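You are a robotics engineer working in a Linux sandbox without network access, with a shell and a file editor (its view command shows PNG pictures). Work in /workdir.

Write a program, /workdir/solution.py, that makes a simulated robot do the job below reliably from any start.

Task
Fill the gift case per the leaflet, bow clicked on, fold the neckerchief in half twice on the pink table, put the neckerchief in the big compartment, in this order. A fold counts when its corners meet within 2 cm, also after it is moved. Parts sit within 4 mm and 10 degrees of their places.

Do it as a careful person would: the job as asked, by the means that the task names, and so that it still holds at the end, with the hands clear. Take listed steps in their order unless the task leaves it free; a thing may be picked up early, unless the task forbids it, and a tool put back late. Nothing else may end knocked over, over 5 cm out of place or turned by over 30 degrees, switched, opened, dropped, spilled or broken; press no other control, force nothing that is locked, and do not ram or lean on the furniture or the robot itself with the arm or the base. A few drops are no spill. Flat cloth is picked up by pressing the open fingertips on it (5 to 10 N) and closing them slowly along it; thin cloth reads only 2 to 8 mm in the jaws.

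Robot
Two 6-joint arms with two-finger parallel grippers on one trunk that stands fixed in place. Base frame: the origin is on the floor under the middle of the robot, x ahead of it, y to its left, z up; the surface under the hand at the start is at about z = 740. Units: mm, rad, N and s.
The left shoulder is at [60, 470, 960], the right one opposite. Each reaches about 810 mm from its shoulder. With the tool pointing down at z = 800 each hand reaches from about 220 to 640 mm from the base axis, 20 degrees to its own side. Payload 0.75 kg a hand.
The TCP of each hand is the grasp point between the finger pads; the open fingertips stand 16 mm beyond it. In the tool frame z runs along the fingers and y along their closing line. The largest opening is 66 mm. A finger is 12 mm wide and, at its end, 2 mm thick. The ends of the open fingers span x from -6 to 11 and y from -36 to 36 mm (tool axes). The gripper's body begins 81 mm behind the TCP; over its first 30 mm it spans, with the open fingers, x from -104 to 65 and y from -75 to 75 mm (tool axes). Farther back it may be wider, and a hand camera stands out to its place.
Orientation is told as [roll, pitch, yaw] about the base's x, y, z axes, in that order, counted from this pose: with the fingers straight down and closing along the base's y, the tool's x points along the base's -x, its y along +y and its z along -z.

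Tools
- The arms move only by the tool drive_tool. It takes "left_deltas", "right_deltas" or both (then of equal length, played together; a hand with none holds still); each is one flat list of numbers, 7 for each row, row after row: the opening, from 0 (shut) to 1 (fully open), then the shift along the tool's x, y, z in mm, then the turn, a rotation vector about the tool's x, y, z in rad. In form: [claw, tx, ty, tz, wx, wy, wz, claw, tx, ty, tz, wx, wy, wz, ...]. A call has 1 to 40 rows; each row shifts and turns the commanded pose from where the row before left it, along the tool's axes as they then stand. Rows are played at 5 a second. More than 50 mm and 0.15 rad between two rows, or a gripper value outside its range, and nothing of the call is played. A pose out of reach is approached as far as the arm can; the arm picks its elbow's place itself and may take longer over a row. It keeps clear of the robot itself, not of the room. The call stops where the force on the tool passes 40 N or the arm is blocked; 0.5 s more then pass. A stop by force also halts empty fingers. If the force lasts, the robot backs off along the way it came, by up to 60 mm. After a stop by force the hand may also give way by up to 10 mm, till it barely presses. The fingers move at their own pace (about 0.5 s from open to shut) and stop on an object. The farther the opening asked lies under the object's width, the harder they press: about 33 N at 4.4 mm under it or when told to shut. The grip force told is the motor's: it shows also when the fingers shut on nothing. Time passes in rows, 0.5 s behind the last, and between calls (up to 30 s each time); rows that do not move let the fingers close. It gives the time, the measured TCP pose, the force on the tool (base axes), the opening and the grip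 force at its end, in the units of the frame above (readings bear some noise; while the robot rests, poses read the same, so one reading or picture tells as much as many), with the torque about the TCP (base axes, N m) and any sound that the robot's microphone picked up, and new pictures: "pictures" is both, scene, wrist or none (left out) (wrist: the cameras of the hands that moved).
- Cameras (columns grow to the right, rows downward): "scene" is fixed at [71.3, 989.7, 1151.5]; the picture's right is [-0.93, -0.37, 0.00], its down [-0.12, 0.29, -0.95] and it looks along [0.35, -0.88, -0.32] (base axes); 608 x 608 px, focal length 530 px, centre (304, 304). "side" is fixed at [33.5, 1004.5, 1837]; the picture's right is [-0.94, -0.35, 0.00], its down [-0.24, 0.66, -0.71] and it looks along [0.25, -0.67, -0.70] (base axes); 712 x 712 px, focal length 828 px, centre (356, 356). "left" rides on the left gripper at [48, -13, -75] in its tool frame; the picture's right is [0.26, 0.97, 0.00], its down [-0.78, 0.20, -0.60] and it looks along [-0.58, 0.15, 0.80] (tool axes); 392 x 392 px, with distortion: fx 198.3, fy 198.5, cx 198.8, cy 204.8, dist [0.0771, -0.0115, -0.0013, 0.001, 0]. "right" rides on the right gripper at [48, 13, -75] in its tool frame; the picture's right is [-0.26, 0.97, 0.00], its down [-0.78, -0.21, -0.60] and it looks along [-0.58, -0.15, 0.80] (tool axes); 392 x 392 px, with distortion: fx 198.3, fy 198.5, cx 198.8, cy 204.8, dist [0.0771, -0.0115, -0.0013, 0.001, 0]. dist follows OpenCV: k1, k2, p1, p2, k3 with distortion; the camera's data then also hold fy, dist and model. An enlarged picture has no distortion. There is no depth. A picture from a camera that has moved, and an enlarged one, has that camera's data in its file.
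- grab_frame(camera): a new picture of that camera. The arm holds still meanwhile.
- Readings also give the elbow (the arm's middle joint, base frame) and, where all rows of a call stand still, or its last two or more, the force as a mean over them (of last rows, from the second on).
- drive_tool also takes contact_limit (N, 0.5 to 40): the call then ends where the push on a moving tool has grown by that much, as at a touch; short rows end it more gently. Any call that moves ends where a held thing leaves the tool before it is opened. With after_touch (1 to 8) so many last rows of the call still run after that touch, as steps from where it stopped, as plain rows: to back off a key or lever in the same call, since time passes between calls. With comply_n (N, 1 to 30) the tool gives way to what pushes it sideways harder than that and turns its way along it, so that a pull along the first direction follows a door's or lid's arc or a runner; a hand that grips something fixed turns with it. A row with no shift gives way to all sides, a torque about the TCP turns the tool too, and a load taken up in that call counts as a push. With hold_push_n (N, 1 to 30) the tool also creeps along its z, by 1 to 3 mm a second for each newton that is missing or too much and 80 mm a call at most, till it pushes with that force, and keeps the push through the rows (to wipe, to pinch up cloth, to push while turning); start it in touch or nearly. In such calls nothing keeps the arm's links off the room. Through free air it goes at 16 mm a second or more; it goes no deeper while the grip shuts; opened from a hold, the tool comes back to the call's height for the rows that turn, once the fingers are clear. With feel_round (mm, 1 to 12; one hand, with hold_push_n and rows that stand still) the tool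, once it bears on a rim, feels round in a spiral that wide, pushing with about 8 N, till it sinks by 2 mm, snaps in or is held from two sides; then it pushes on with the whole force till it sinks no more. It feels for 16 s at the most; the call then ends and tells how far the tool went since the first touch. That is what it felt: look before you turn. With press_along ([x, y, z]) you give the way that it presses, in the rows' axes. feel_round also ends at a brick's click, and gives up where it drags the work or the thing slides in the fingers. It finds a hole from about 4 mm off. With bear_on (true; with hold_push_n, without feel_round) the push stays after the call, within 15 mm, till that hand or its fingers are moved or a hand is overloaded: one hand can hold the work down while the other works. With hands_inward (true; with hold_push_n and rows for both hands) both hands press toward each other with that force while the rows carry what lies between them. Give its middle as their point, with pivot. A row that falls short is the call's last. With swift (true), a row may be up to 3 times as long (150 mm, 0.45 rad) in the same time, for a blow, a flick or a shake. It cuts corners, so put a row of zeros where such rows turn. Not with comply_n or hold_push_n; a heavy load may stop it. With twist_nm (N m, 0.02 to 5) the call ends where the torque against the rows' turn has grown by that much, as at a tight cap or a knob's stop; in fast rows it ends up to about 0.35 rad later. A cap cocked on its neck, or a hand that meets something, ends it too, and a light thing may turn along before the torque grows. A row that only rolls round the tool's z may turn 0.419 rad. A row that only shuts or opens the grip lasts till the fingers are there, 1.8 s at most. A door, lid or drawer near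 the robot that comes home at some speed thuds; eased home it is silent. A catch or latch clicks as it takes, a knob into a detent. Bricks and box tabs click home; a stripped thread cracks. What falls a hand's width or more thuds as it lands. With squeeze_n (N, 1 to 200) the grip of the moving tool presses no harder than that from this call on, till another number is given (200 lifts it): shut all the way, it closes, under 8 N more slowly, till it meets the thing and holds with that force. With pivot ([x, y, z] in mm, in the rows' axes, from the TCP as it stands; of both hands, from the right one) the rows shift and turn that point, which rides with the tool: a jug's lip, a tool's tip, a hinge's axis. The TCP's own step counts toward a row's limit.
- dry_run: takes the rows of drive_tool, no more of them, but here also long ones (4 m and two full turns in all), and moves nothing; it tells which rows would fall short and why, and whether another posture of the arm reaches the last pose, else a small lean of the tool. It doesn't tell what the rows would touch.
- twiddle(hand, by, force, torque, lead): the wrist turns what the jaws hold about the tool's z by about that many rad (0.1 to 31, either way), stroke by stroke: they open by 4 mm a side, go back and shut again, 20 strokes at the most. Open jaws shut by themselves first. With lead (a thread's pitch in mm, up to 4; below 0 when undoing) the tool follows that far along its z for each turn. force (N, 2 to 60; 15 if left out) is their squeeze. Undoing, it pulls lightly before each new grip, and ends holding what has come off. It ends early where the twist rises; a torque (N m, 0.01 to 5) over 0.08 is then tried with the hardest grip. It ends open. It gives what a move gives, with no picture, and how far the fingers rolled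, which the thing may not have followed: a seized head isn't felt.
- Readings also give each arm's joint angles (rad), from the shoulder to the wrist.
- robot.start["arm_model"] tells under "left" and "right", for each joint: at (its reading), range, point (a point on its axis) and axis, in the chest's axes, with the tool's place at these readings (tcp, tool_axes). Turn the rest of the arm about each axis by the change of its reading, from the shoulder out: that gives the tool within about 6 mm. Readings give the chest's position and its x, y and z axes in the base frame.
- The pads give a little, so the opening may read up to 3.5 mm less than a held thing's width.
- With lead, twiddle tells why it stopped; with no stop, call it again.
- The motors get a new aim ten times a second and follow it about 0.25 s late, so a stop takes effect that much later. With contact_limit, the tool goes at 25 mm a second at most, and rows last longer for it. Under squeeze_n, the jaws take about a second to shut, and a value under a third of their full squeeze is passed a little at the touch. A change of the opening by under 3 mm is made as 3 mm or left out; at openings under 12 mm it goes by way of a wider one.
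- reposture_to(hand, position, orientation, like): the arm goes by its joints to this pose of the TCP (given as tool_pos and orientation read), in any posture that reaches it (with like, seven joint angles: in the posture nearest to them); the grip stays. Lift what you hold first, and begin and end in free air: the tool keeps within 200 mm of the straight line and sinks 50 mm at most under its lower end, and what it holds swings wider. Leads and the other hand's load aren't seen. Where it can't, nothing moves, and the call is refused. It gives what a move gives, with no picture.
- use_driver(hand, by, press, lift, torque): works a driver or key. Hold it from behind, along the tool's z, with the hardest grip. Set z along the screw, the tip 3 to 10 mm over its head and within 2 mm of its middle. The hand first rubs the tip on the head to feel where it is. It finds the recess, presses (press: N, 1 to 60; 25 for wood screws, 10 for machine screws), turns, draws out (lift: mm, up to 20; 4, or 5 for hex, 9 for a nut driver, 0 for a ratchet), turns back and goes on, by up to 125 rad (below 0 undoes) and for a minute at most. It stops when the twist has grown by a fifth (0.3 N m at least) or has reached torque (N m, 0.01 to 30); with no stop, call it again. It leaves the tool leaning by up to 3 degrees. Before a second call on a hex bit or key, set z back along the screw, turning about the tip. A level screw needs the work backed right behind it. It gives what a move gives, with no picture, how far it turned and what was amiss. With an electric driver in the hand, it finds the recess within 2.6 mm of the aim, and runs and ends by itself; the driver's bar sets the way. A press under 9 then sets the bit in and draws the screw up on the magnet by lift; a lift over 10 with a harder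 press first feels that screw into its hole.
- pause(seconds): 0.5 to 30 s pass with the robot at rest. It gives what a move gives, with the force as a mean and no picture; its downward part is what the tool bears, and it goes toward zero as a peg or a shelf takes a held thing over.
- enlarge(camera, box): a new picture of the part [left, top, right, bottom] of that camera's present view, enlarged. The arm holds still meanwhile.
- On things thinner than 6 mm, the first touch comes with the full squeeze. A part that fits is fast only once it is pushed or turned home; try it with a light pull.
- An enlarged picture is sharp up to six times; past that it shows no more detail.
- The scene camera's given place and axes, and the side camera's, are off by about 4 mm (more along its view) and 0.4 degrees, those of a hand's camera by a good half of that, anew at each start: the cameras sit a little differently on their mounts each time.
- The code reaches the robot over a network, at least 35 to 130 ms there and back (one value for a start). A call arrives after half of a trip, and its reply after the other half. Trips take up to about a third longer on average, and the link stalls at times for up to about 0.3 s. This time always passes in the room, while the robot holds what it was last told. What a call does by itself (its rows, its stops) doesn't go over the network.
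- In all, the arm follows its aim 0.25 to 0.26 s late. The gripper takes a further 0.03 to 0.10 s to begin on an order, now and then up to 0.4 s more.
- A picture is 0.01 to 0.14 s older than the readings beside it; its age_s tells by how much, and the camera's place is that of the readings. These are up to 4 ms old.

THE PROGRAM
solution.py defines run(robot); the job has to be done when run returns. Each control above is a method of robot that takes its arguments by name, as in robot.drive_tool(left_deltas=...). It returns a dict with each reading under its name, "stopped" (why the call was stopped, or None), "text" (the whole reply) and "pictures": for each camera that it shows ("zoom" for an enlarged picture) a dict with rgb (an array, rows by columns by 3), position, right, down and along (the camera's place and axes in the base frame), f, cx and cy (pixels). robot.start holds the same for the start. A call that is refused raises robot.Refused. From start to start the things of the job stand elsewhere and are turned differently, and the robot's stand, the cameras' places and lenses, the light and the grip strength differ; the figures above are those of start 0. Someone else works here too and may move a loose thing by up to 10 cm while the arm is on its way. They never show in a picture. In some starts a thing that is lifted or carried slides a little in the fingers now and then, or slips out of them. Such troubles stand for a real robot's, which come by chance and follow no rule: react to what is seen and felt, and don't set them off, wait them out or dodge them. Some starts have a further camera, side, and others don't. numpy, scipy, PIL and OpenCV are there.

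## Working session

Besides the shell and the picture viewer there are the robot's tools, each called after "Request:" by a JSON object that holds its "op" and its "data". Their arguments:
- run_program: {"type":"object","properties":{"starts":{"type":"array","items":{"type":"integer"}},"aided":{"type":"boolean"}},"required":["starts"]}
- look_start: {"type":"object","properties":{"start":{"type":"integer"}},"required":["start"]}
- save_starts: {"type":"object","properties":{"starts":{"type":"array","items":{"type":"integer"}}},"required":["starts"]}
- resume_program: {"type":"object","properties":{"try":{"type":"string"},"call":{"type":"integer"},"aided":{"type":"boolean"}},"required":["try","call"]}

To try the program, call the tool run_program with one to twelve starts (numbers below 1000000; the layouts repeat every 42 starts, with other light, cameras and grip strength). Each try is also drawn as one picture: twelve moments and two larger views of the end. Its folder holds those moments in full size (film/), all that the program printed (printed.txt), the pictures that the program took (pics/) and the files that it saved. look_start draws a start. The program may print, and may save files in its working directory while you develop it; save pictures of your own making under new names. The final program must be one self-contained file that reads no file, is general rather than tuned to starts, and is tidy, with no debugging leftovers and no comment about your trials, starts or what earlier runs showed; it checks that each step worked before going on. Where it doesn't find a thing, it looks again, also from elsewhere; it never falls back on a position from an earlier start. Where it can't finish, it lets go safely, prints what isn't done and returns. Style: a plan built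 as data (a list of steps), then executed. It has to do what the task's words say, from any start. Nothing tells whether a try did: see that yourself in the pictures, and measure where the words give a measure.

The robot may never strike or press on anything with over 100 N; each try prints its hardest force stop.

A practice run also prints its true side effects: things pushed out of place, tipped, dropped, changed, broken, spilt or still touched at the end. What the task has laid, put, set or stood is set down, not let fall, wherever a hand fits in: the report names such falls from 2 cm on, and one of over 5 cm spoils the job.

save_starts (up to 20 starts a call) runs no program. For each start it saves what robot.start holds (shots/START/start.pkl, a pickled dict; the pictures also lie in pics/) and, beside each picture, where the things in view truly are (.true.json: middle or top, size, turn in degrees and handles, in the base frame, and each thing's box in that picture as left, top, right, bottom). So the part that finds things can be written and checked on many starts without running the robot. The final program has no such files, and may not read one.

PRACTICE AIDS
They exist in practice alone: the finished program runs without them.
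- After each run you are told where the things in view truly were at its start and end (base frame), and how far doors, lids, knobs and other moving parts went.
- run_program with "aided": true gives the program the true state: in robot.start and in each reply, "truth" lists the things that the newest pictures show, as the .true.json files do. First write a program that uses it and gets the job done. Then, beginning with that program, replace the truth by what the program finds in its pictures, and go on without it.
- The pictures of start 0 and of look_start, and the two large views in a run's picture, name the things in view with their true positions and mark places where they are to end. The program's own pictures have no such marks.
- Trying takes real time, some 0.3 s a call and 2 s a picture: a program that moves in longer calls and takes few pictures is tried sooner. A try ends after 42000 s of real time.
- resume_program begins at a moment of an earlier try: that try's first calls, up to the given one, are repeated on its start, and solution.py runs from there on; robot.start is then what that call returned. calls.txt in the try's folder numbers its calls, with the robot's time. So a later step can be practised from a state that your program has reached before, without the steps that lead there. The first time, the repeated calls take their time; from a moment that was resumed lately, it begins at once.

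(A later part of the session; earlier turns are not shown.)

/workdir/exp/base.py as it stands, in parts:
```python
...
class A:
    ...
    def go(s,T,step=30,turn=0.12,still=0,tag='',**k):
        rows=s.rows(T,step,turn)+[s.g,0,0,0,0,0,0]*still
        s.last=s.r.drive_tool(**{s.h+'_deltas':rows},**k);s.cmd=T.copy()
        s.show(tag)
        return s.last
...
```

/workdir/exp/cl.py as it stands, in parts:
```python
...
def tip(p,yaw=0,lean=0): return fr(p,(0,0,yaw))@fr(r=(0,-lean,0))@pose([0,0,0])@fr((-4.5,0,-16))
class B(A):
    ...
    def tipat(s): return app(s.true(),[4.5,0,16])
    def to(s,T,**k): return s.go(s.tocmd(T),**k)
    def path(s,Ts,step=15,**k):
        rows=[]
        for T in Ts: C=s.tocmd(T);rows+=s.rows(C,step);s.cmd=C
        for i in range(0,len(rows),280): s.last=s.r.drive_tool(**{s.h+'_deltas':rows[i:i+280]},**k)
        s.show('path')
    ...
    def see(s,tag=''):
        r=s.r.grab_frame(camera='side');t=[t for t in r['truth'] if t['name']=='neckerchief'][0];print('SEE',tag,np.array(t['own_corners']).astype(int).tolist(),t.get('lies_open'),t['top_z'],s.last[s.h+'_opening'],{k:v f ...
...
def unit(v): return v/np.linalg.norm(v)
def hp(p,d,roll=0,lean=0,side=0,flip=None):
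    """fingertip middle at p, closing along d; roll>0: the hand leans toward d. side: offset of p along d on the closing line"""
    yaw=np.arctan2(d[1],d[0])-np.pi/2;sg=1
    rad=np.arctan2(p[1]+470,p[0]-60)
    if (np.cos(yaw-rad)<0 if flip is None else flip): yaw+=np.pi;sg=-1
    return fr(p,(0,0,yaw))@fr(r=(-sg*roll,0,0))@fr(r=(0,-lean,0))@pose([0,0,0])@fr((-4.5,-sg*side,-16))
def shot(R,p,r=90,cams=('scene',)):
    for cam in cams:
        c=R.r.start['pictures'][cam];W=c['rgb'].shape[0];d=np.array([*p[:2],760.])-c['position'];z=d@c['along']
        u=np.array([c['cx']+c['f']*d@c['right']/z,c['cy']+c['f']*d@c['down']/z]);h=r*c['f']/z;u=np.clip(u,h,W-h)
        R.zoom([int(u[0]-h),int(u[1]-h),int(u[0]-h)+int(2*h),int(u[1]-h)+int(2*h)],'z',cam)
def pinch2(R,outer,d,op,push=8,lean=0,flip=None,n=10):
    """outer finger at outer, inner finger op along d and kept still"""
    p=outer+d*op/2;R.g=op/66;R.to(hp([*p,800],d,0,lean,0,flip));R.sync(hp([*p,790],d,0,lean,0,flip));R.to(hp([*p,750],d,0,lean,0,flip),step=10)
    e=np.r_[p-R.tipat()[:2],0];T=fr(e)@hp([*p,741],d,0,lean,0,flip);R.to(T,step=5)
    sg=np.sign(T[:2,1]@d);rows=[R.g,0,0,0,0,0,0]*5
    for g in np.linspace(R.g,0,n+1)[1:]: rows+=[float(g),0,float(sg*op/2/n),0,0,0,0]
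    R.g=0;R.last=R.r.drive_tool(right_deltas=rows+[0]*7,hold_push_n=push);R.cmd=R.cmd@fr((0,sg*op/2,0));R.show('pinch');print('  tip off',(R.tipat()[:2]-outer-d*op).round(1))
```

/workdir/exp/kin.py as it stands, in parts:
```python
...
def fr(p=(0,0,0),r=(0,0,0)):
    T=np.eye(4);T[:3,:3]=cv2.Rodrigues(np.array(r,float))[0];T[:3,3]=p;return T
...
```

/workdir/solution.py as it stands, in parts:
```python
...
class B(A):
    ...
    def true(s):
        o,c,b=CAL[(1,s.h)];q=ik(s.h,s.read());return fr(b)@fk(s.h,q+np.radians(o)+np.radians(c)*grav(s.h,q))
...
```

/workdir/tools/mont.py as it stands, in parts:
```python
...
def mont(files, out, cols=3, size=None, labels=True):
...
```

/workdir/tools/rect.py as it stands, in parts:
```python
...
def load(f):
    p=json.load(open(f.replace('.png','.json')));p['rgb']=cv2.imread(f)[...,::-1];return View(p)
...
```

```bash
cd /workdir && cat tools/core0.py tools/geo.py tools/fing.py tools/rect.py tools/mont.py tools/cl.sh
```

```text
import numpy as np, cv2, pickle, itertools
from scipy.spatial import ConvexHull
from scipy.spatial.transform import Rotation as Rot
np.set_printoptions(precision=2,suppress=True,linewidth=170)
def frame(p=(0,0,0),r=(0,0,0)):
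    T=np.eye(4);T[:3,:3]=cv2.Rodrigues(np.array(r,float))[0];T[:3,3]=p;return T
inv=np.linalg.inv
def app(T,P): return np.asarray(P)@T[:3,:3].T+T[:3,3]
class View:
    def __init__(s,p):
        s.rgb=np.asarray(p['rgb']);s.img=cv2.GaussianBlur(s.rgb.astype(np.float32),(0,0),0.7)
        s.f=np.array([p['f'],p.get('fy',p['f'])]);s.c=np.array([p['cx'],p['cy']])-0.5;s.k=np.array(p.get('dist',np.zeros(5)))
        u,_,v=np.linalg.svd(np.array([p['right'],p['down'],p['along']]).T)
        s.T=np.eye(4);s.T[:3,:3]=u@v;s.T[:3,3]=p['position'];s.W=s.rgb.shape[0]
    def px(s,P):
        z=np.maximum(P[:,2],1e-3);x=P[:,0]/z;y=P[:,1]/z;r=np.minimum(x*x+y*y,3);k=s.k
        g=1+k[0]*r+k[1]*r*r
        return np.c_[x*g+2*k[2]*x*y+k[3]*(r+2*x*x),y*g+k[2]*(r+2*y*y)+2*k[3]*x*y]*s.f+s.c
    def rays(s,uv):
        n=(np.asarray(uv,float)-s.c)/s.f
        if s.k.any(): n=cv2.undistortPoints(n.reshape(-1,1,2),np.eye(3),s.k).reshape(-1,2)
        return np.c_[n,np.ones(len(n))]
def box(x,y,z): return np.array(list(itertools.product(x,y,z)),float)
def rbox(x,y,z,r):
    out=[]
    for a in np.radians([0,22.5,45,67.5,90]):
        for b in np.radians([0,45,90]):
            if a>1.57 and b>0: continue
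            dx=r*(1-np.cos(a)*np.cos(b));dy=r*(1-np.cos(a)*np.sin(b));dz=r*(1-np.sin(a))
            out.append(box((x[0]+dx,x[1]-dx),(y[0]+dy,y[1]-dy),(z[1]-dz,)+((z[0],) if a==0 else ())))
    return np.vstack(out)
def lathe(prof,at=(0,0),n=20):
    a=np.arange(n)*2*np.pi/n
    return np.vstack([np.c_[at[0]+r*np.cos(a),at[1]+r*np.sin(a),np.full(n,z)] for r,z in prof])
class Body:
    def __init__(s,solids):
        s.V=np.vstack([p for p,m in solids]);s.mat=np.array([m for p,m in solids]);pl=[];E=[];st=[];v0=0
        for k,(p,m) in enumerate(solids):
            h=ConvexHull(p);_,first,idx=np.unique(np.round(h.equations,5)+0.0,axis=0,return_index=True,return_inverse=True)
            idx=idx.ravel()+len(pl);st.append(len(pl));pl+=list(h.equations[first])
            for a,nb in enumerate(h.neighbors):
                for j,b in enumerate(nb):
                    if idx[a]<idx[b]: E.append([*(np.delete(h.simplices[a],j)+v0),idx[a],idx[b],k])
            v0+=len(p)
        s.pl=np.array(pl);s.E=np.array(E);s.st=np.array(st)
    def cast(s,o,d):
        den=d@s.pl[:,:3].T;den[np.abs(den)<1e-12]=1e-12;t=-(s.pl[:,:3]@o+s.pl[:,3])/den
        a=np.maximum.reduceat(np.where(den<0,t,-np.inf),s.st,1);b=np.minimum.reduceat(np.where(den>0,t,np.inf),s.st,1)
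        a=np.where((a<b)&(a>0),a,np.inf);k=a.argmin(1)
        return a[np.arange(len(k)),k],k
def cast(v,C,scene,uv):
    d=v.rays(uv);best=np.full(len(d),np.inf);bi=np.full(len(d),-1);si=bi.copy();mat=np.full(len(d),'none',dtype='U10')
    for i,(b,T) in enumerate(scene):
        M=inv(T)@C;t,k=b.cast(M[:3,3],d@M[:3,:3].T);m=t<best
        best[m]=t[m];bi[m]=i;si[m]=k[m];mat[m]=b.mat[k[m]]
    return best,bi,si,mat
COL=dict(table=(185,135,125),wood=(65,40,28),cream=(205,198,165),gold=(190,140,40),rack=(78,76,76),ply=(150,108,58),rib=(50,32,24),card=(215,200,170),finger=(25,23,22),green=(50,85,50),blue=(35,40,75),rose=(170,30,70),amber=(190,105,15),black=(35,32,30),red=(150,15,25))
def samples(v,C,scene,which,step=6,same=False,dl=1.0):
    out=[]
    for i in which:
        b,T=scene[i];M=inv(C)@T;o=inv(M)[:3,3];fr=b.pl[:,:3]@o+b.pl[:,3]>0
        E=b.E[fr[b.E[:,2]]!=fr[b.E[:,3]]];A=app(M,b.V[E[:,0]]);B=app(M,b.V[E[:,1]])
        L=np.linalg.norm(A-B,axis=1)*v.f[0]/np.linalg.norm((A+B)/2,axis=1)/step;cs=np.r_[0,np.cumsum(L)]
        u=np.arange(0.5,cs[-1]);e=np.searchsorted(cs,u)-1;t=((u-cs[e])/L[e])[:,None]
        P=A[e]*(1-t)+B[e]*t;uv=v.px(P);ok=(P[:,2]>20)&(uv>4).all(1)&(uv<v.W-5).all(1)
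        e,t,P,uv=e[ok],t[ok],P[ok],uv[ok]
        if not len(e): continue
        d=B[e]-A[e];d=v.px(P+0.01*d/np.linalg.norm(d,axis=1)[:,None])-uv;n=np.c_[-d[:,1],d[:,0]];n/=np.linalg.norm(n,axis=1)[:,None]+1e-12
        z1,b1,s1,m1=cast(v,C,scene,uv-dl*n);z2,b2,s2,m2=cast(v,C,scene,uv+dl*n)
        i1=(b1==i)&(s1==E[e,4]);i2=(b2==i)&(s2==E[e,4])
        n[i2]*=-1;mi=np.where(i2,m2,m1);mo=np.where(i2,m1,m2);zo=np.where(i2,z1,z2)
        ok=(i1!=i2)&((mi!=mo)|same)&(zo>P[:,2]-3-8*P[:,2]/v.f[0])&np.isin(mo,list(COL))&np.isin(mi,list(COL))
        out.append(dict(body=np.full(ok.sum(),i),ia=E[e,0][ok],ib=E[e,1][ok],t=t[ok],uv=uv[ok],n=n[ok],mi=mi[ok],mo=mo[ok],sol=E[e,4][ok]))
    if not out: return None
    S={k:np.concatenate([o[k] for o in out]) for k in out[0]}
    return S if len(S['uv']) else None
def profile(v,S,R):
    s=np.arange(-R-1,R+2);g=(S['uv'][:,None]+s[None,:,None]*S['n'][:,None]).astype(np.float32)
    tn=np.c_[-S['n'][:,1],S['n'][:,0]][:,None].astype(np.float32)
    return sum(cv2.remap(v.img,g+k*tn,None,cv2.INTER_LINEAR,borderMode=cv2.BORDER_REPLICATE) for k in(-1,0,1))/3
def strength(v,S,R):
    I=profile(v,S,R);G=(I[:,2:]-I[:,:-2])/2
    D=np.array([COL[m] for m in S['mo']],float)-np.array([COL[m] for m in S['mi']]);D/=np.linalg.norm(D,axis=1)[:,None]
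    return np.einsum('nsc,nc->ns',G,D)
def match(v,S,R):
    g=strength(v,S,R);s=np.arange(-R,R+1)
    k=(g*np.exp(-0.5*(s/(0.8*R))**2))[:,1:-1].argmax(1)+1;r=np.arange(len(k))
    for _ in range(2): k=np.clip(k+(g[r,k+1]>g[r,k]).astype(int)-(g[r,k-1]>g[r,k]),1,2*R-1)
    a,b,c=g[r,k-1],g[r,k],g[r,k+1]
    return k-R+np.clip(0.5*(a-c)/np.minimum(a-2*b+c,-1e-6),-1,1),np.clip(b/15,0,1)*(b>3)
def pts(S,Vs,Ts):
    P=np.zeros((len(S['t']),3))
    for i in np.unique(S['body']):
        m=S['body']==i;P[m]=app(Ts[i],Vs[i][S['ia'][m]]*(1-S['t'][m])+Vs[i][S['ib'][m]]*S['t'][m])
    return P
def draw(v,S,sc=1,col=(0,255,0),im=None):
    if im is None: im=cv2.resize(v.rgb[...,::-1],None,fx=sc,fy=sc,interpolation=cv2.INTER_CUBIC)
    if S is not None:
        for u in S['uv']: cv2.circle(im,tuple(np.round(((u+0.5)*sc-0.5)*16).astype(int)),10,col,-1,cv2.LINE_AA,4)
    return im
def register(v,C,scene,which,sp=4,sr=0.01,ranges=(30,15,8,4,3),step=8):
    """camera pose by edges"""
    C0=C.copy();x=np.zeros(6);sig=np.r_[[sp]*3,[sr]*3]
    mk=lambda x:C0@frame(x[:3],x[3:])
    for it,R in enumerate(ranges):
        S=samples(v,mk(x),scene,which,step)
        if S is None: return C,None,9
        P=pts(S,[b.V for b,T in scene],[T for b,T in scene])
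        if it==0:
            g=np.clip(strength(v,S,int(R*1.5)+1)/12,0,1);g=cv2.dilate(g,np.ones((1,5)));sh=np.array(list(itertools.product(range(-R,R+1,2),repeat=2)))
            k=np.round(sh@S['n'].T).astype(int)+int(R*1.5)+1;b=sh[g[np.arange(len(P)),k].sum(1).argmax()]
            mid=S['uv'].mean(0);r1,r0=v.rays([mid+b,mid]);x[3:]=np.cross(r1,r0)/np.linalg.norm(r0)/np.linalg.norm(r1);continue
        off,w=match(v,S,R)
        J=np.array([((v.px(app(inv(mk(x+e*sig*1e-3)),P))-S['uv'])*S['n']).sum(1)*1e3 for e in np.eye(6)]).T
        d=np.zeros(6)
        for sc in (R,R/2,R/3,R/4,R/4):
            r=off-J@d;W=w/(1+(r/sc)**2)**2
            d=np.linalg.solve(J.T@(W[:,None]*J)+np.eye(6),J.T@(W*off)-x/sig)
        x+=d*sig
    return mk(x),S,np.median(np.abs(r))
import sys;sys.path.insert(0,'tools')
from core0 import *
from mont import mont
D=dict(ox=142.,oy=107.,ix=136.,iy=101.,H=36.,fl=6.,r=2.,pinx=139.,piny=0.,pinr=2.5,pinh=46.,cx0=135.,cx1=143.,cy0=-92.,cy1=-32.,ch=50.,
 lx=110.,ly0=141.,ly1=173.,lh=20.,sx0=-167.,sx1=-93.,sy0=200.,sy1=340.,sh=20.)
def case(d):
    ox,oy,ix,iy,H,r=[d[k] for k in('ox','oy','ix','iy','H','r')]
    return [(box((-ix,ix),(-iy,iy),(1,d['fl'])),'cream'),(rbox((-ox,-ix),(-oy,oy),(0,H),r),'wood'),(rbox((ix,ox),(-oy,oy),(0,H),r),'wood'),(rbox((-ox,ox),(-oy,-iy),(0,H),r),'wood'),(rbox((-ox,ox),(iy,oy),(0,H),r),'wood'),
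     (lathe([(d['pinr'],H),(d['pinr'],d['pinh'])],(d['pinx'],d['piny']),12),'gold'),(box((d['cx0'],d['cx1']),(d['cy0'],d['cy1']),(H,d['ch'])),'gold'),
     (box((-d['lx'],d['lx']),(d['ly0'],d['ly1']),(0,d['lh'])),'rack'),(box((d['sx0'],d['sx1']),(d['sy0'],d['sy1']),(0,d['sh'])),'rack')]
TABLE=(Body([(box((205,955),(-715,575),(700,740)),'table')]),np.eye(4))
def others(truth):
    out=[]
    for t in truth:
        if 'size' in t and 'centre' in t and t['name'] not in('gift case','gift case leaflet'):
            h=np.array(t['size'])/2+1
            out.append((Body([(box(*[(-a,a) for a in h]),'hide')]),frame(t['centre'],(0,0,np.radians(t['yaw'])))))
    return out
if __name__=='__main__':
    CT=frame((415,45,740));V=[]
    for s in (1,5,6,11,17):
        L=pickle.load(open(f'runs/004_start{s}/log.pkl','rb'));tr=pickle.load(open(f'runs/004_start{s}/log.pkl','rb'))
        import json;ot=others(json.load(open(f'shots/{s}/pics/000_side.true.json'))['things'])
        for e in L:
            if e['tag'] in('case','pin','near','rack','lrack'):
                v=View(e['r']['pictures']['zoom']);V.append(dict(v=v,key=(s,e['cam']),tag=e['tag'],ot=ot))
    keys=sorted({e['key'] for e in V});cams={};B=Body(case(D))
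    for e in V:
        if e['tag']=='case': cams[e['key']],S,m=register(e['v'],e['v'].T,[(B,CT),TABLE]+e['ot'],[0]);print(e['key'],m)
    names=list(D);N=len(names)
    for Rmm in (6,5,3,2,1.2,1):
        B=Body(case(D));Vd=[np.vstack([p for p,m in case(dict(D,**{k:D[k]+0.01}))]) for k in names];Js=[];offs=[];ws=[];scs=[];H0=np.zeros(N+6*len(keys));g0=H0.copy();H0[:N]=0.5
        for e in V:
            v=e['v'];C=cams[e['key']];S=samples(v,C,[(B,CT),TABLE]+e['ot'],[0],5);e['S']=S
            if S is None: continue
            P=pts(S,[B.V],[CT]);R=max(3,int(Rmm*v.f[0]/np.linalg.norm(C[:3,3]-P.mean(0))));off,w=match(v,S,R);J=np.zeros((len(P),len(H0)));k=N+6*keys.index(e['key'])
            res=lambda C,P:((v.px(app(inv(C),P))-S['uv'])*S['n']).sum(1)
            for i in range(N): J[:,i]=res(C,pts(S,[Vd[i]],[CT]))*100
            sig=np.r_[4,4,8,[0.007]*3];E=inv(v.T)@C;x=np.r_[E[:3,3],Rot.from_matrix(E[:3,:3]).as_rotvec()];H0[k:k+6]=4/sig**2;g0[k:k+6]=-4*x/sig**2
            for i in range(6):
                x=np.zeros(6);x[i]=sig[i]*1e-3;J[:,k+i]=res(C@frame(x[:3],x[3:]),P)/x[i]
            Js.append(J);offs.append(off);ws.append(w);scs.append(np.full(len(w),R))
        J,off,w,sc=map(np.concatenate,(Js,offs,ws,scs));d=np.zeros(len(H0));H0[0]=1e5
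        for f in (1,2,3,4,4,4):
            r=off-J@d;W=w/(1+(r*f/sc)**2)**2;d=np.linalg.solve(J.T@(W[:,None]*J)+np.diag(H0),J.T@(W*off)+g0)
        for i,k in enumerate(names): D[k]+=d[i]
        for i,k in enumerate(keys): cams[k]=cams[k]@frame(d[N+6*i:N+6*i+3],d[N+6*i+3:N+6*i+6])
        print(Rmm,np.median(np.abs(r)))
    print({k:round(float(x),2) for k,x in D.items()})
    for e in V:
        if e['tag']=='case': E=inv(e['v'].T)@cams[e['key']];print(e['key'],E[:3,3],np.degrees(Rot.from_matrix(E[:3,:3]).as_rotvec()))
    pickle.dump((D,cams),open('tmp/geo.pkl','wb'))
    mont([draw(e['v'],e['S']) for e in V if e['key'] in((6,'side'),(17,'side')) and e['tag'] in('pin','near','rack')],'tmp/a.png',3,600)
import sys;sys.path.insert(0,'tools');sys.path.insert(0,'exp')
from geo import *
from base import pose
F=dict(tx0=-6.,tx1=6.,ty0=0.,ty1=2.,tz=16.,nx=19.,ny0=4.,ny1=21.,fx=-35.,fy0=5.,fy1=25.,kx=24.,kz=-53.,kr=6.,ky0=6.,ky1=24.)
def finger(d):
    tip=np.vstack([box((d['tx0'],d['tx1']),(d['ty0'],d['ty1']),(d['tz'],)),box((d['nx'],),(d['ny0'],d['ny1']),(-35,)),box((d['fx'],),(d['fy0'],d['fy1']),(-55,))])
    a=np.radians([-10,20,50,80,110,150,200])
    kn=np.vstack([box((d['kx']+d['kr']*np.cos(t),),(d['ky0'],d['ky1']),(d['kz']+d['kr']*np.sin(t),)) for t in a])
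    base=np.vstack([box((d['kx']+d['kr']-0.3,),(d['ky0']-0.5,d['ky1']+1),(d['kz']-1,)),box((d['fx']-3,),(d['fy0']-1,d['fy1']),(-55,-80)),box((23,),(d['ky0']-0.5,d['ky1']+2),(-80,))])
    return [(tip,'finger'),(kn,'finger'),(base,'hide')]
def hand(d,op): return [((p+[0,op/2,0])*[1,s,1],m) for s in(1,-1) for p,m in finger(d)]
if __name__=='__main__':
    V=[];cams={};C0={}
    BG=(Body([(box((-3000,3000),(-3000,3000),(200,210)),'cream')]),np.eye(4))
    for s in(1,6,8):
        for e in pickle.load(open(f'runs/005_start{s}/log.pkl','rb')):
            if e['tag'] in('fing','fingz'):
                h=e['h'];r=e['r'];v=View(list(r['pictures'].values())[0]);V.append(dict(v=v,key=(s,h),op=r[h+'_opening']))
                cams[(s,h)]=C0[(s,h)]=inv(pose(r[h+'_tool_pos'],r[h+'_orientation']))@v.T
    np.set_printoptions(precision=4);print(np.mean([C0[(s,'left')] for s in(1,6,8)],0),np.mean([C0[(s,'right')] for s in(1,6,8)],0));np.set_printoptions(precision=2)
    keys=list(cams);names=list(F);N=len(names);I=np.eye(4)
    for R0 in (16,14,10,8,6,4,3,3):
        Js=[];offs=[];ws=[];scs=[];H0=np.zeros(N+6*len(keys));g0=H0.copy();H0[:N]=0.5
        for e in V:
            B=Body(hand(F,e['op']));Vd=[np.vstack([p for p,m in hand(dict(F,**{k:F[k]+0.01}),e['op'])]) for k in names]
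            v=e['v'];C=cams[e['key']];S=samples(v,C,[(B,I),BG],[0],5);e['S']=S
            P=pts(S,[B.V],[I]);R=R0;off,w=match(v,S,R);J=np.zeros((len(P),len(H0)));k=N+6*keys.index(e['key'])
            res=lambda C,P:((v.px(app(inv(C),P))-S['uv'])*S['n']).sum(1)
            for i in range(N): J[:,i]=res(C,pts(S,[Vd[i]],[I]))*100
            sig=np.r_[2,2,3,[0.004]*3];E=inv(C0[e['key']])@C;x=np.r_[E[:3,3],Rot.from_matrix(E[:3,:3]).as_rotvec()];H0[k:k+6]=4/sig**2;g0[k:k+6]=-4*x/sig**2
            for i in range(6):
                x=np.zeros(6);x[i]=sig[i]*1e-3;J[:,k+i]=res(C@frame(x[:3],x[3:]),P)/x[i]
            Js.append(J);offs.append(off);ws.append(w);scs.append(np.full(len(w),R))
        J,off,w,sc=map(np.concatenate,(Js,offs,ws,scs));d=np.zeros(len(H0));H0[4]=1e5
        for f in (1,2,3,4,4,4):
            r=off-J@d;W=w/(1+(r*f/sc)**2)**2;d=np.linalg.solve(J.T@(W[:,None]*J)+np.diag(H0),J.T@(W*off)+g0)
        for i,k in enumerate(names): F[k]+=d[i]
        for i,k in enumerate(keys): cams[k]=cams[k]@frame(d[N+6*i:N+6*i+3],d[N+6*i+3:N+6*i+6])
    print(np.median(np.abs(r)),{k:round(float(x),2) for k,x in F.items()})
    for k in keys: E=inv(C0[k])@cams[k];print(k,E[:3,3],np.degrees(Rot.from_matrix(E[:3,:3]).as_rotvec()),cams[k][:3,3])
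    pickle.dump((F,cams),open('tmp/fing.pkl','wb'))
    mont([draw(e['v'],e['S']) for e in V[0:8:2]+V[11:18:2]],'tmp/a.png',4,392)
import sys;sys.path.insert(0,'tools')
from geo import *
import json
def rect(v,C,o,a,b,ra,rb,sc=8,grid=5):
    """plane o+a*u+b*w ; u right, w up"""
    u=np.arange(ra[0],ra[1],1/sc);w=np.arange(rb[1],rb[0],-1/sc);U,Wv=np.meshgrid(u,w)
    P=np.array(o)+U.reshape(-1,1)*np.array(a)+Wv.reshape(-1,1)*np.array(b)
    uv=v.px(app(inv(C),P)).reshape(*U.shape,2).astype(np.float32)
    im=cv2.remap(v.rgb[...,::-1].copy(),uv,None,cv2.INTER_CUBIC);im=(255*(im/255.)**0.6).astype(np.uint8)
    for x in range(int(np.ceil(ra[0]/grid))*grid,int(ra[1]),grid):
        for y in range(int(np.ceil(rb[0]/grid))*grid,int(rb[1]),grid):
            cv2.circle(im,(int((x-ra[0])*sc),int((rb[1]-y)*sc)),1,(0,255,0),-1)
            if y%(2*grid)==0: cv2.putText(im,str(y),(0,int((rb[1]-y)*sc)+4),0,0.4,(255,255,0),1)
        if x%(2*grid)==0: cv2.putText(im,str(x),(int((x-ra[0])*sc)-8,10),0,0.4,(255,255,0),1)
    return im
def load(f):
    p=json.load(open(f.replace('.png','.json')));p['rgb']=cv2.imread(f)[...,::-1];return View(p)
if __name__=='__main__':
    D,cams=pickle.load(open('tmp/geo.pkl','rb'))
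    def get(s,cam,tag):
        return [View(e['r']['pictures']['zoom']) for e in pickle.load(open(f'runs/004_start{s}/log.pkl','rb')) if e['tag']==tag and e['cam']==cam][0],cams[(s,cam)]
    a=rect(*get(17,'side','near'),(415-131,45,740),(0,1,0),(0,0,1),(-65,65),(0,40),10)
    b=rect(*get(6,'side','near'),(415,45-96,740),(1,0,0),(0,0,1),(-100,-60),(0,40),10)
    c=rect(*get(1,'scene','near'),(415,45+96,740),(1,0,0),(0,0,1),(-100,-60),(0,40),10)
    e=rect(*get(1,'scene','pin'),(650,154,740),(0.937,-0.348,0),(0,0,1),(-25,25),(-5,35),10)
    d=rect(*get(6,'scene','lrack'),(415,202+6.5,746),(1,0,0),(0,0,1),(-65,65),(0,40),10)
    f=rect(*get(17,'side','pin'),(415,45,790),(0,1,0),(1,0,0),(-100,30),(125,150),10)
    cv2.imwrite('tmp/a.png',np.vstack([a,np.hstack([b,c,e]),d,f]))
import sys, cv2, numpy as np
def mont(files, out, cols=3, size=None, labels=True):
    ims=[]
    for f in files:
        im=cv2.imread(f) if isinstance(f,str) else f
        if size: 
            s=size/max(im.shape[:2]); im=cv2.resize(im,None,fx=s,fy=s,interpolation=cv2.INTER_AREA if s<1 else cv2.INTER_CUBIC)
        if labels and isinstance(f,str):
            im=im.copy(); t='/'.join(f.split('/')[-3:]).replace('pics/','').replace('.png','')
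            cv2.putText(im,t,(3,12),0,0.4,(0,0,0),3);cv2.putText(im,t,(3,12),0,0.4,(255,255,255),1)
        ims.append(im)
    h=max(i.shape[0] for i in ims); w=max(i.shape[1] for i in ims)
    rows=(len(ims)+cols-1)//cols
    o=np.zeros((rows*h,cols*w,3),np.uint8)
    for k,i in enumerate(ims):
        o[(k//cols)*h:(k//cols)*h+i.shape[0],(k%cols)*w:(k%cols)*w+i.shape[1]]=i
    cv2.imwrite(out,o)
if __name__=='__main__':
    mont(sys.argv[4:],sys.argv[1],int(sys.argv[2]),int(sys.argv[3]))
d=$(ls -dt runs/* | head -1); grep -v '^ t\|^path' $d/out.txt | cut -c1-260
python3 - <<E
import sys,glob,cv2;sys.path.insert(0,'tools');from mont import mont
mont([cv2.imread(f)[300:712,100:560] for f in sorted(glob.glob('$d/pics/*side.png'))[${1:-2}:]],'tmp/a.png',${2:-3},${3:-460})
E
```

View /workdir/start0/pics/000_side.png

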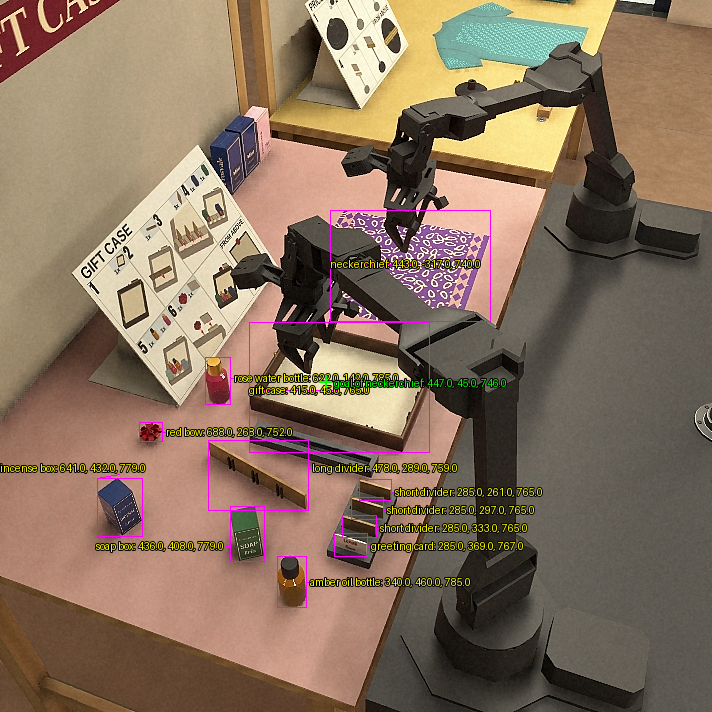

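```bash
cd /workdir && python3 -c "
import json
for t in json.load(open('shots/1/pics/000_side.true.json'))['things']:
    if t['name'] in('neckerchief','gift case leaflet'): print(t)
"; python3 -c "import mujoco" ; python3 -c "import numba"; which gcc g++ cc; python3 -V; python3 -c "import cv2,scipy,numpy;print(cv2.__version__,scipy.__version__,numpy.__version__)"; sed -n '/^def main/,$p' solution.py
```

```text
{'name': 'neckerchief', 'centre': [415.0, -256.0, 740.0], 'corners': [[257.0, -75.0, 740.0], [234.0, -414.0, 740.0], [573.0, -437.0, 740.0], [596.0, -98.0, 740.0]], 'top_z': 740.0, 'own_corners': [[257.0, -75.0, 740.0], [234.0, -414.0, 740.0], [573.0, -437.0, 740.0], [596.0, -98.0, 740.0]], 'lies_open': 1.0, 'box': [141, 417, 484, 712]}
Python 3.13.15
4.12.0 1.16.1 2.3.5
def main(robot):
    L=B(robot,'left');R=B(robot,'right')
    c=R.see()[:,:2]
    R.to(tip([400,-400,900]))
    for roll in (0.75,0.0):
        d=unit(c.mean(0)-c[2]);R.g=0.6
        f=lambda s,z:hp([*(c[2]+s*d),z],d,-roll,0,-20)
        R.to(f(-15,800));R.sync(f(-15,790));R.to(f(-15,735),step=6,tag='down');R.to(f(25,735),step=5,tag='slid');shot(R,c[2],70);R.zoom((60,60,300,300))
        R.to(f(25,760),step=6);shot(R,c[2],70);R.to(f(25,820));c=R.see('scoop')[:,:2]
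    d=unit(c.mean(0)-c[2])
    pinch2(R,c[2]+7*d,d,45);shot(R,c[2],70);R.see('pinched')
    p0=c[2]+52*d;p1=c[1]+35*unit(c.mean(0)-c[1])
    d1=unit(c[1]-c.mean(0));a0=np.arctan2(d[1],d[0]);a1=a0+np.pi/2
    def arc(t):
        a=a0+(a1-a0)*t*0.5;return hp([*(p0+(p1-p0)*(1-np.cos(t*np.pi))/2),752+100*np.sin(t*np.pi)],[np.cos(a),np.sin(a)],0,flip=False)
    for t0 in (0,.25,.5,.75):
        R.path([arc(t) for t in np.linspace(t0,t0+.25,5)[1:]]);R.see('arc');shot(R,(c[1]+c[2])/2,220)
    R.g=0.3;R.go(R.cmd,still=3);R.go(fr((0,0,100))@R.cmd,step=10);R.see('end');shot(R,c[1],120);shot(R,c.mean(0),260,('side',))Traceback (most recent call last):
  File "<string>", line 1, in <module>
    import numba
ModuleNotFoundError: No module named 'numba'
which: no gcc in (/usr/local/sbin:/usr/local/bin:/usr/sbin:/usr/bin:/sbin:/bin)
which: no g++ in (/usr/local/sbin:/usr/local/bin:/usr/sbin:/usr/bin:/sbin:/bin)
which: no cc in (/usr/local/sbin:/usr/local/bin:/usr/sbin:/usr/bin:/sbin:/bin)
```

View /workdir/shots/1/pics/000_side.png

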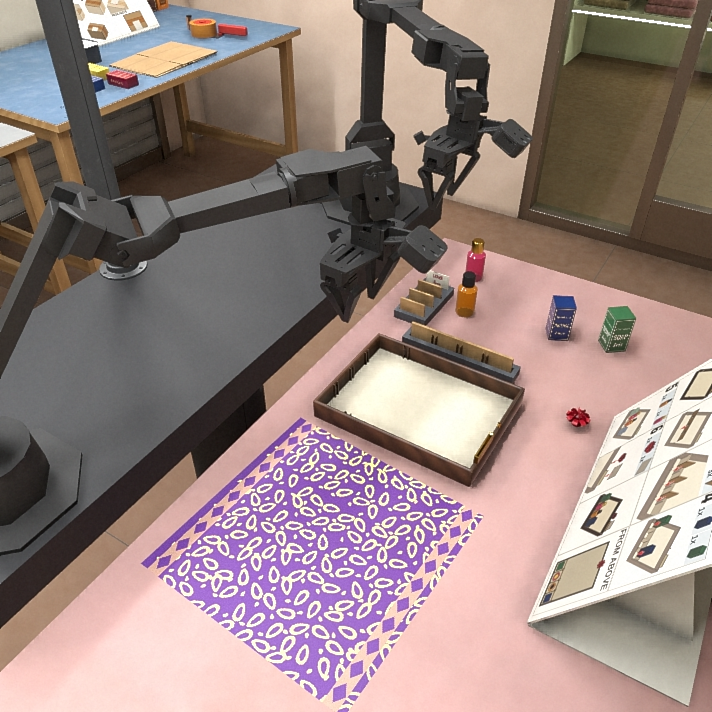

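```bash
cd /workdir && python3 -c "import mujoco;print(mujoco.__version__)"; cat exp/base.py exp/kin.py exp/cl.py > solution.py; cat >> solution.py <<'E'
def carry(R,p0,p1,d0,turn,H=100,flip=None,lean=0):
    a0=np.arctan2(d0[1],d0[0])
    def arc(t):
        a=a0+turn*t;return hp([*(p0+(p1-p0)*(1-np.cos(t*np.pi))/2),750+H*np.sin(t*np.pi)],[np.cos(a),np.sin(a)],0,lean*(1-t),flip=flip)
    for t0 in (0,.5):
        R.path([arc(t) for t in np.linspace(t0,t0+.5,9)[1:]]);R.see('arc');shot(R,R.tipat(),130)
    R.g=0.4;R.go(R.cmd,still=3);R.go(fr((0,0,100))@R.cmd,step=10);R.see('end');shot(R,p1,100)
def main(robot):
    L=B(robot,'left');R=B(robot,'right')
    c=R.see()[:,:2];m=c.mean(0)
    R.to(tip([400,-400,900]))
    d=unit(m-c[2])
    pinch2(R,c[2]+7*d,d,45,flip=False);shot(R,c[2],70)
    carry(R,c[2]+52*d,c[1]+35*unit(m-c[1]),d,np.pi/2,flip=False)
    R.to(tip([400,-300,900]))
    c=R.see()[:,:2]
    d=unit(unit(c[0]-c[3])+unit(c[2]-c[3]))
    pinch2(R,c[3]+7*d,d,45,flip=True);shot(R,c[3],70)
    carry(R,c[3]+52*d,c[0]+35*unit(m-c[0]),d,-np.pi/2,flip=True)
    R.to(tip([400,-600,1000]));R.see()
E
```

```text
3.10.0
```

Request:
{"op": "run_program", "data": {"starts": [1], "aided": true}}

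```text
start 1: the program ran to its end; ended at 55 s after 38 calls; force stops 0; side effects: none; picture: runs/012_start1/film.png
truly, at the start (base frame, mm): long divider middle [415.0, 202.0, 765.0], turned 0.0 degrees; short divider middle [285.0, 333.0, 765.0], turned -90.0 degrees; short divider middle [285.0, 297.0, 765.0], turned -90.0 degrees; short divider middle [285.0, 261.0, 765.0], turned -90.0 degrees; greeting card middle [285.0, 369.0, 767.0], turned 0.0 degrees; soap box middle [642.0, 387.0, 779.0], turned -51.0 degrees; rose water bottle middle [327.0, 462.0, 785.0], turned -22.0 degrees; amber oil bottle middle [364.0, 338.0, 785.0], turned 147.0 degrees; incense box middle [543.0, 365.0, 779.0], turned -153.0 degrees; red bow middle [650.0, 154.0, 752.0], turned 178.0 degrees; neckerchief middle [415.0, -256.0, 740.0], its own corners [[257.0, -75.0, 740.0], [234.0, -414.0, 740.0], [573.0, -437.0, 740.0], [596.0, -98.0, 740.0]], 100% lying open; pink table top [580.0, -70.0, 740.0], turned -90.0 degrees; big compartment top [447.0, 45.0, 746.0], turned -90.0 degrees; gift case middle [415.0, 45.0, 765.0], turned -90.0 degrees
truly, at the end (base frame, mm): long divider middle [415.0, 202.0, 765.0], turned 0.0 degrees; short divider middle [285.0, 333.0, 765.0], turned -90.0 degrees; short divider middle [285.0, 297.0, 765.0], turned -90.0 degrees; short divider middle [285.0, 261.0, 765.0], turned -90.0 degrees; greeting card middle [285.0, 369.0, 767.0], turned 0.0 degrees; soap box middle [642.0, 387.0, 779.0], turned -51.0 degrees; rose water bottle middle [327.0, 462.0, 785.0], turned -22.0 degrees; amber oil bottle middle [364.0, 338.0, 785.0], turned 147.0 degrees; incense box middle [543.0, 365.0, 779.0], turned -153.0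 degrees; red bow middle [650.0, 154.0, 752.0], turned 178.0 degrees; neckerchief middle [324.0, -246.0, 745.0], its own corners [[327.0, -62.0, 777.0], [167.0, -314.0, 684.0], [263.0, -345.0, 753.0], [423.0, -145.0, 753.0]], 57% lying open; pink table top [580.0, -70.0, 740.0], turned -90.0 degrees; big compartment top [447.0, 45.0, 746.0], turned -90.0 degrees; gift case middle [415.0, 45.0, 765.0], turned -90.0 degrees; gift case leaflet middle [800.0, -11.0, 873.0], turned -89.0 degrees
```

```bash
cd /workdir && sh tools/cl.sh 2 4 380; d=$(ls -dt runs/* | head -1); python3 tools/mont.py tmp/b.png 4 380 $d/pics/*zoom.png
```

```text
SEE  [[257, -75, 740], [234, -414, 740], [573, -437, 740], [596, -98, 740]] 1.0 740.0 66.0 {}
pinch t 12.0 cmd [ 542.5 -393.7  758.4] err [ 5.2 -8.5 -1.5] [-0.27 -0.13 -0.78] F [6.3, -0.7, 8.9] [-0.02, 0.14, 0.0] op 1.8 None
  tip off [ 6.2 -8.4]
SEE arc [[303, -82, 740], [182, -400, 739], [403, -392, 839], [609, -210, 761]] 0.78 860.0 1.8 {}
SEE arc [[321, -85, 740], [174, -359, 669], [261, -388, 746], [460, -199, 755]] 0.6 773.0 1.8 {}
SEE end [[321, -85, 740], [174, -359, 669], [260, -390, 754], [460, -199, 754]] 0.6 770.0 26.8 {}
SEE  [[321, -85, 740], [174, -359, 669], [260, -390, 754], [460, -199, 754]] 0.6 770.0 26.8 {}
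pinch t 43.1 cmd [ 408.7 -203.2  758.3] err [ 7.6 -1.1 -1.6] [ 0.4  -0.67 -0.28] F [5.2, 1.4, 9.6] [-0.04, 0.02, -0.01] op 2.1 None
  tip off [8.8 0. ]
SEE arc [[327, -45, 787], [168, -311, 684], [260, -344, 753], [369, -166, 831]] 0.46 858.0 1.8 {}
SEE arc [[327, -45, 787], [168, -311, 684], [260, -344, 753], [369, -166, 831]] 0.46 858.0 1.8 {}
SEE end [[327, -62, 777], [167, -314, 684], [263, -345, 753], [423, -145, 753]] 0.57 777.0 26.0 {}
SEE  [[327, -62, 777], [167, -314, 684], [263, -345, 753], [423, -145, 753]] 0.57 777.0 26.0 {}
```

View /workdir/tmp/a.png

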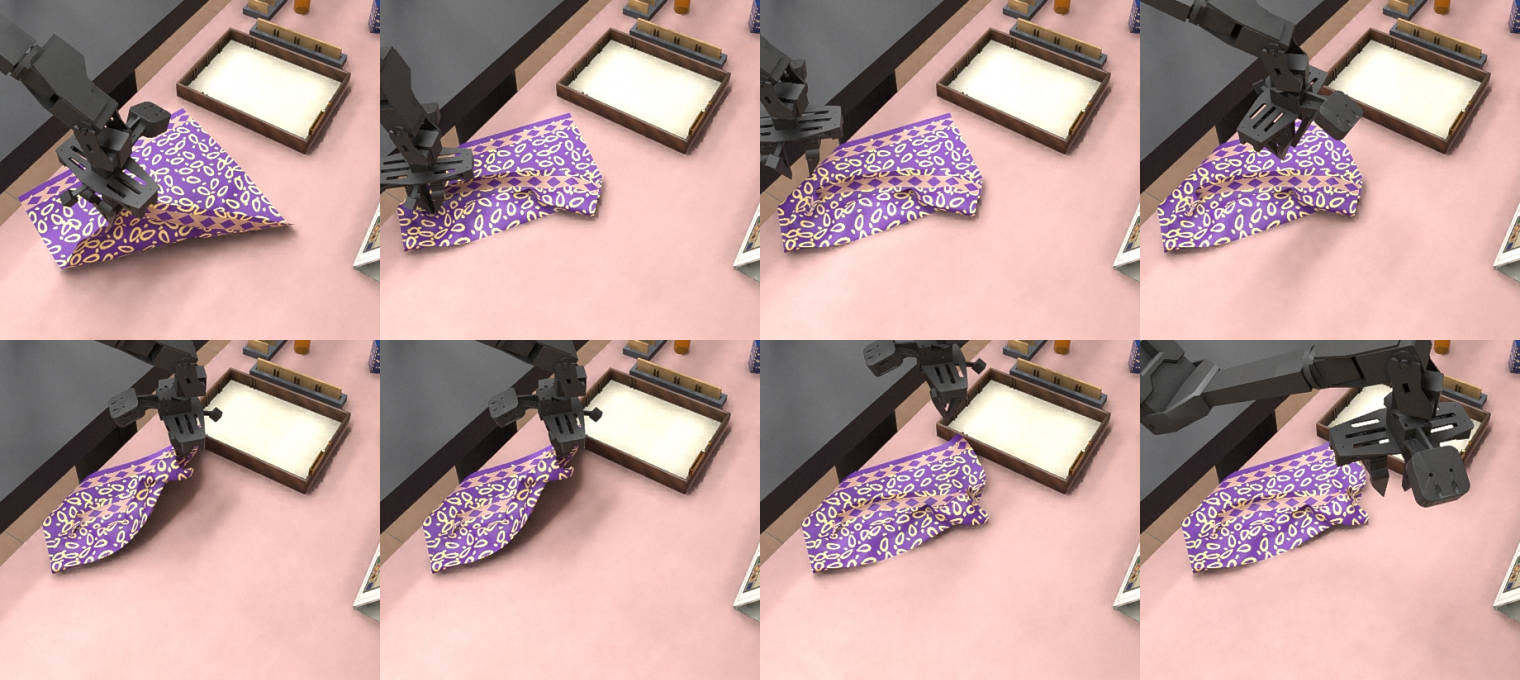

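View /workdir/tmp/b.png

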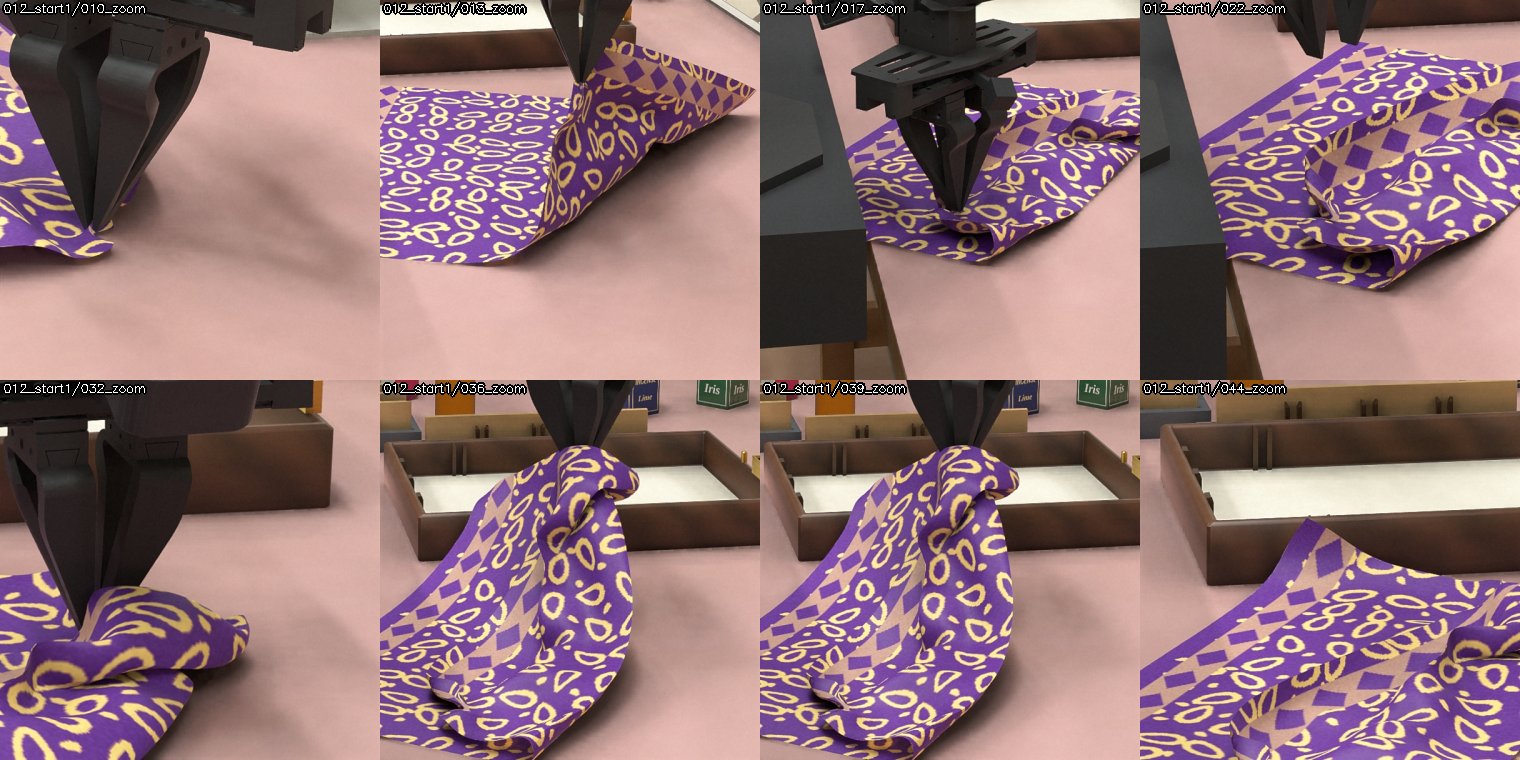

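```bash
cd /workdir && python3 - <<'E'
import sys,cv2;sys.path.insert(0,'tools');from mont import mont
d='runs/012_start1/pics/'
mont([cv2.imread(d+'010_zoom.png')[220:480,0:260],cv2.imread(d+'013_zoom.png')[30:480,150:600],cv2.imread(d+'022_zoom.png')[150:500,100:450]],'tmp/a.png',3,520)
E
grep -h SEE runs/008_start1/out.txt runs/009_start1/out.txt runs/008_start1/printed.txt runs/009_start1/printed.txt | cut -c1-200; ls runs/008_start1/pics runs/009_start1/pics | grep png | tr '\n' ' '
```

```text
SEE  [[257, -75, 740], [234, -414, 740], [573, -437, 740], [596, -98, 740]] 1.0 740.0 66.0 {}
SEE pinched [[256, -76, 740], [241, -416, 740], [571, -436, 740], [596, -97, 740]] 1.0 740.0 0.0 {}
SEE arc [[257, -75, 740], [238, -414, 740], [569, -437, 740], [596, -98, 740]] 1.0 740.0 0.0 {}
SEE arc [[257, -75, 740], [238, -414, 740], [569, -437, 740], [596, -98, 740]] 1.0 740.0 0.0 {}
SEE arc [[257, -75, 740], [238, -414, 740], [569, -437, 740], [596, -98, 740]] 1.0 740.0 0.0 {}
SEE arc [[257, -75, 740], [238, -414, 740], [569, -437, 740], [596, -98, 740]] 1.0 740.0 0.0 {}
SEE end [[257, -75, 740], [238, -414, 740], [569, -437, 740], [596, -98, 740]] 1.0 740.0 26.0 {}
SEE  [[257, -75, 740], [234, -414, 740], [573, -437, 740], [596, -98, 740]] 1.0 740.0 66.0 {}
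SEE pinched [[257, -115, 740], [262, -452, 740], [539, -476, 740], [596, -142, 740]] 0.92 750.0 1.8 {}
SEE arc [[256, -118, 740], [299, -449, 768], [471, -457, 740], [592, -153, 740]] 0.8 823.0 1.8 {}
SEE arc [[257, -120, 740], [404, -319, 740], [424, -309, 740], [591, -155, 740]] 0.53 865.0 1.8 {}
SEE arc [[258, -118, 740], [408, -278, 740], [459, -285, 749], [591, -155, 740]] 0.42 832.0 1.8 {}
SEE arc [[256, -119, 740], [395, -271, 762], [476, -258, 767], [591, -156, 740]] 0.39 787.0 1.8 {}
SEE end [[256, -124, 740], [394, -278, 764], [489, -263, 763], [591, -159, 740]] 0.4 786.0 26.8 {}
000_left.png 000_right.png 000_scene.png 000_side.png 001_side.png 007_side.png 010_side.png 012_side.png 014_side.png 017_side.png 020_side.png 000_left.png 000_right.png 000_scene.png 000_side.png 001_side.png 009_side.png 010_zoom.png 012_side.png 014_side.png 017_side.png 019_side.png 023_side.png 
```

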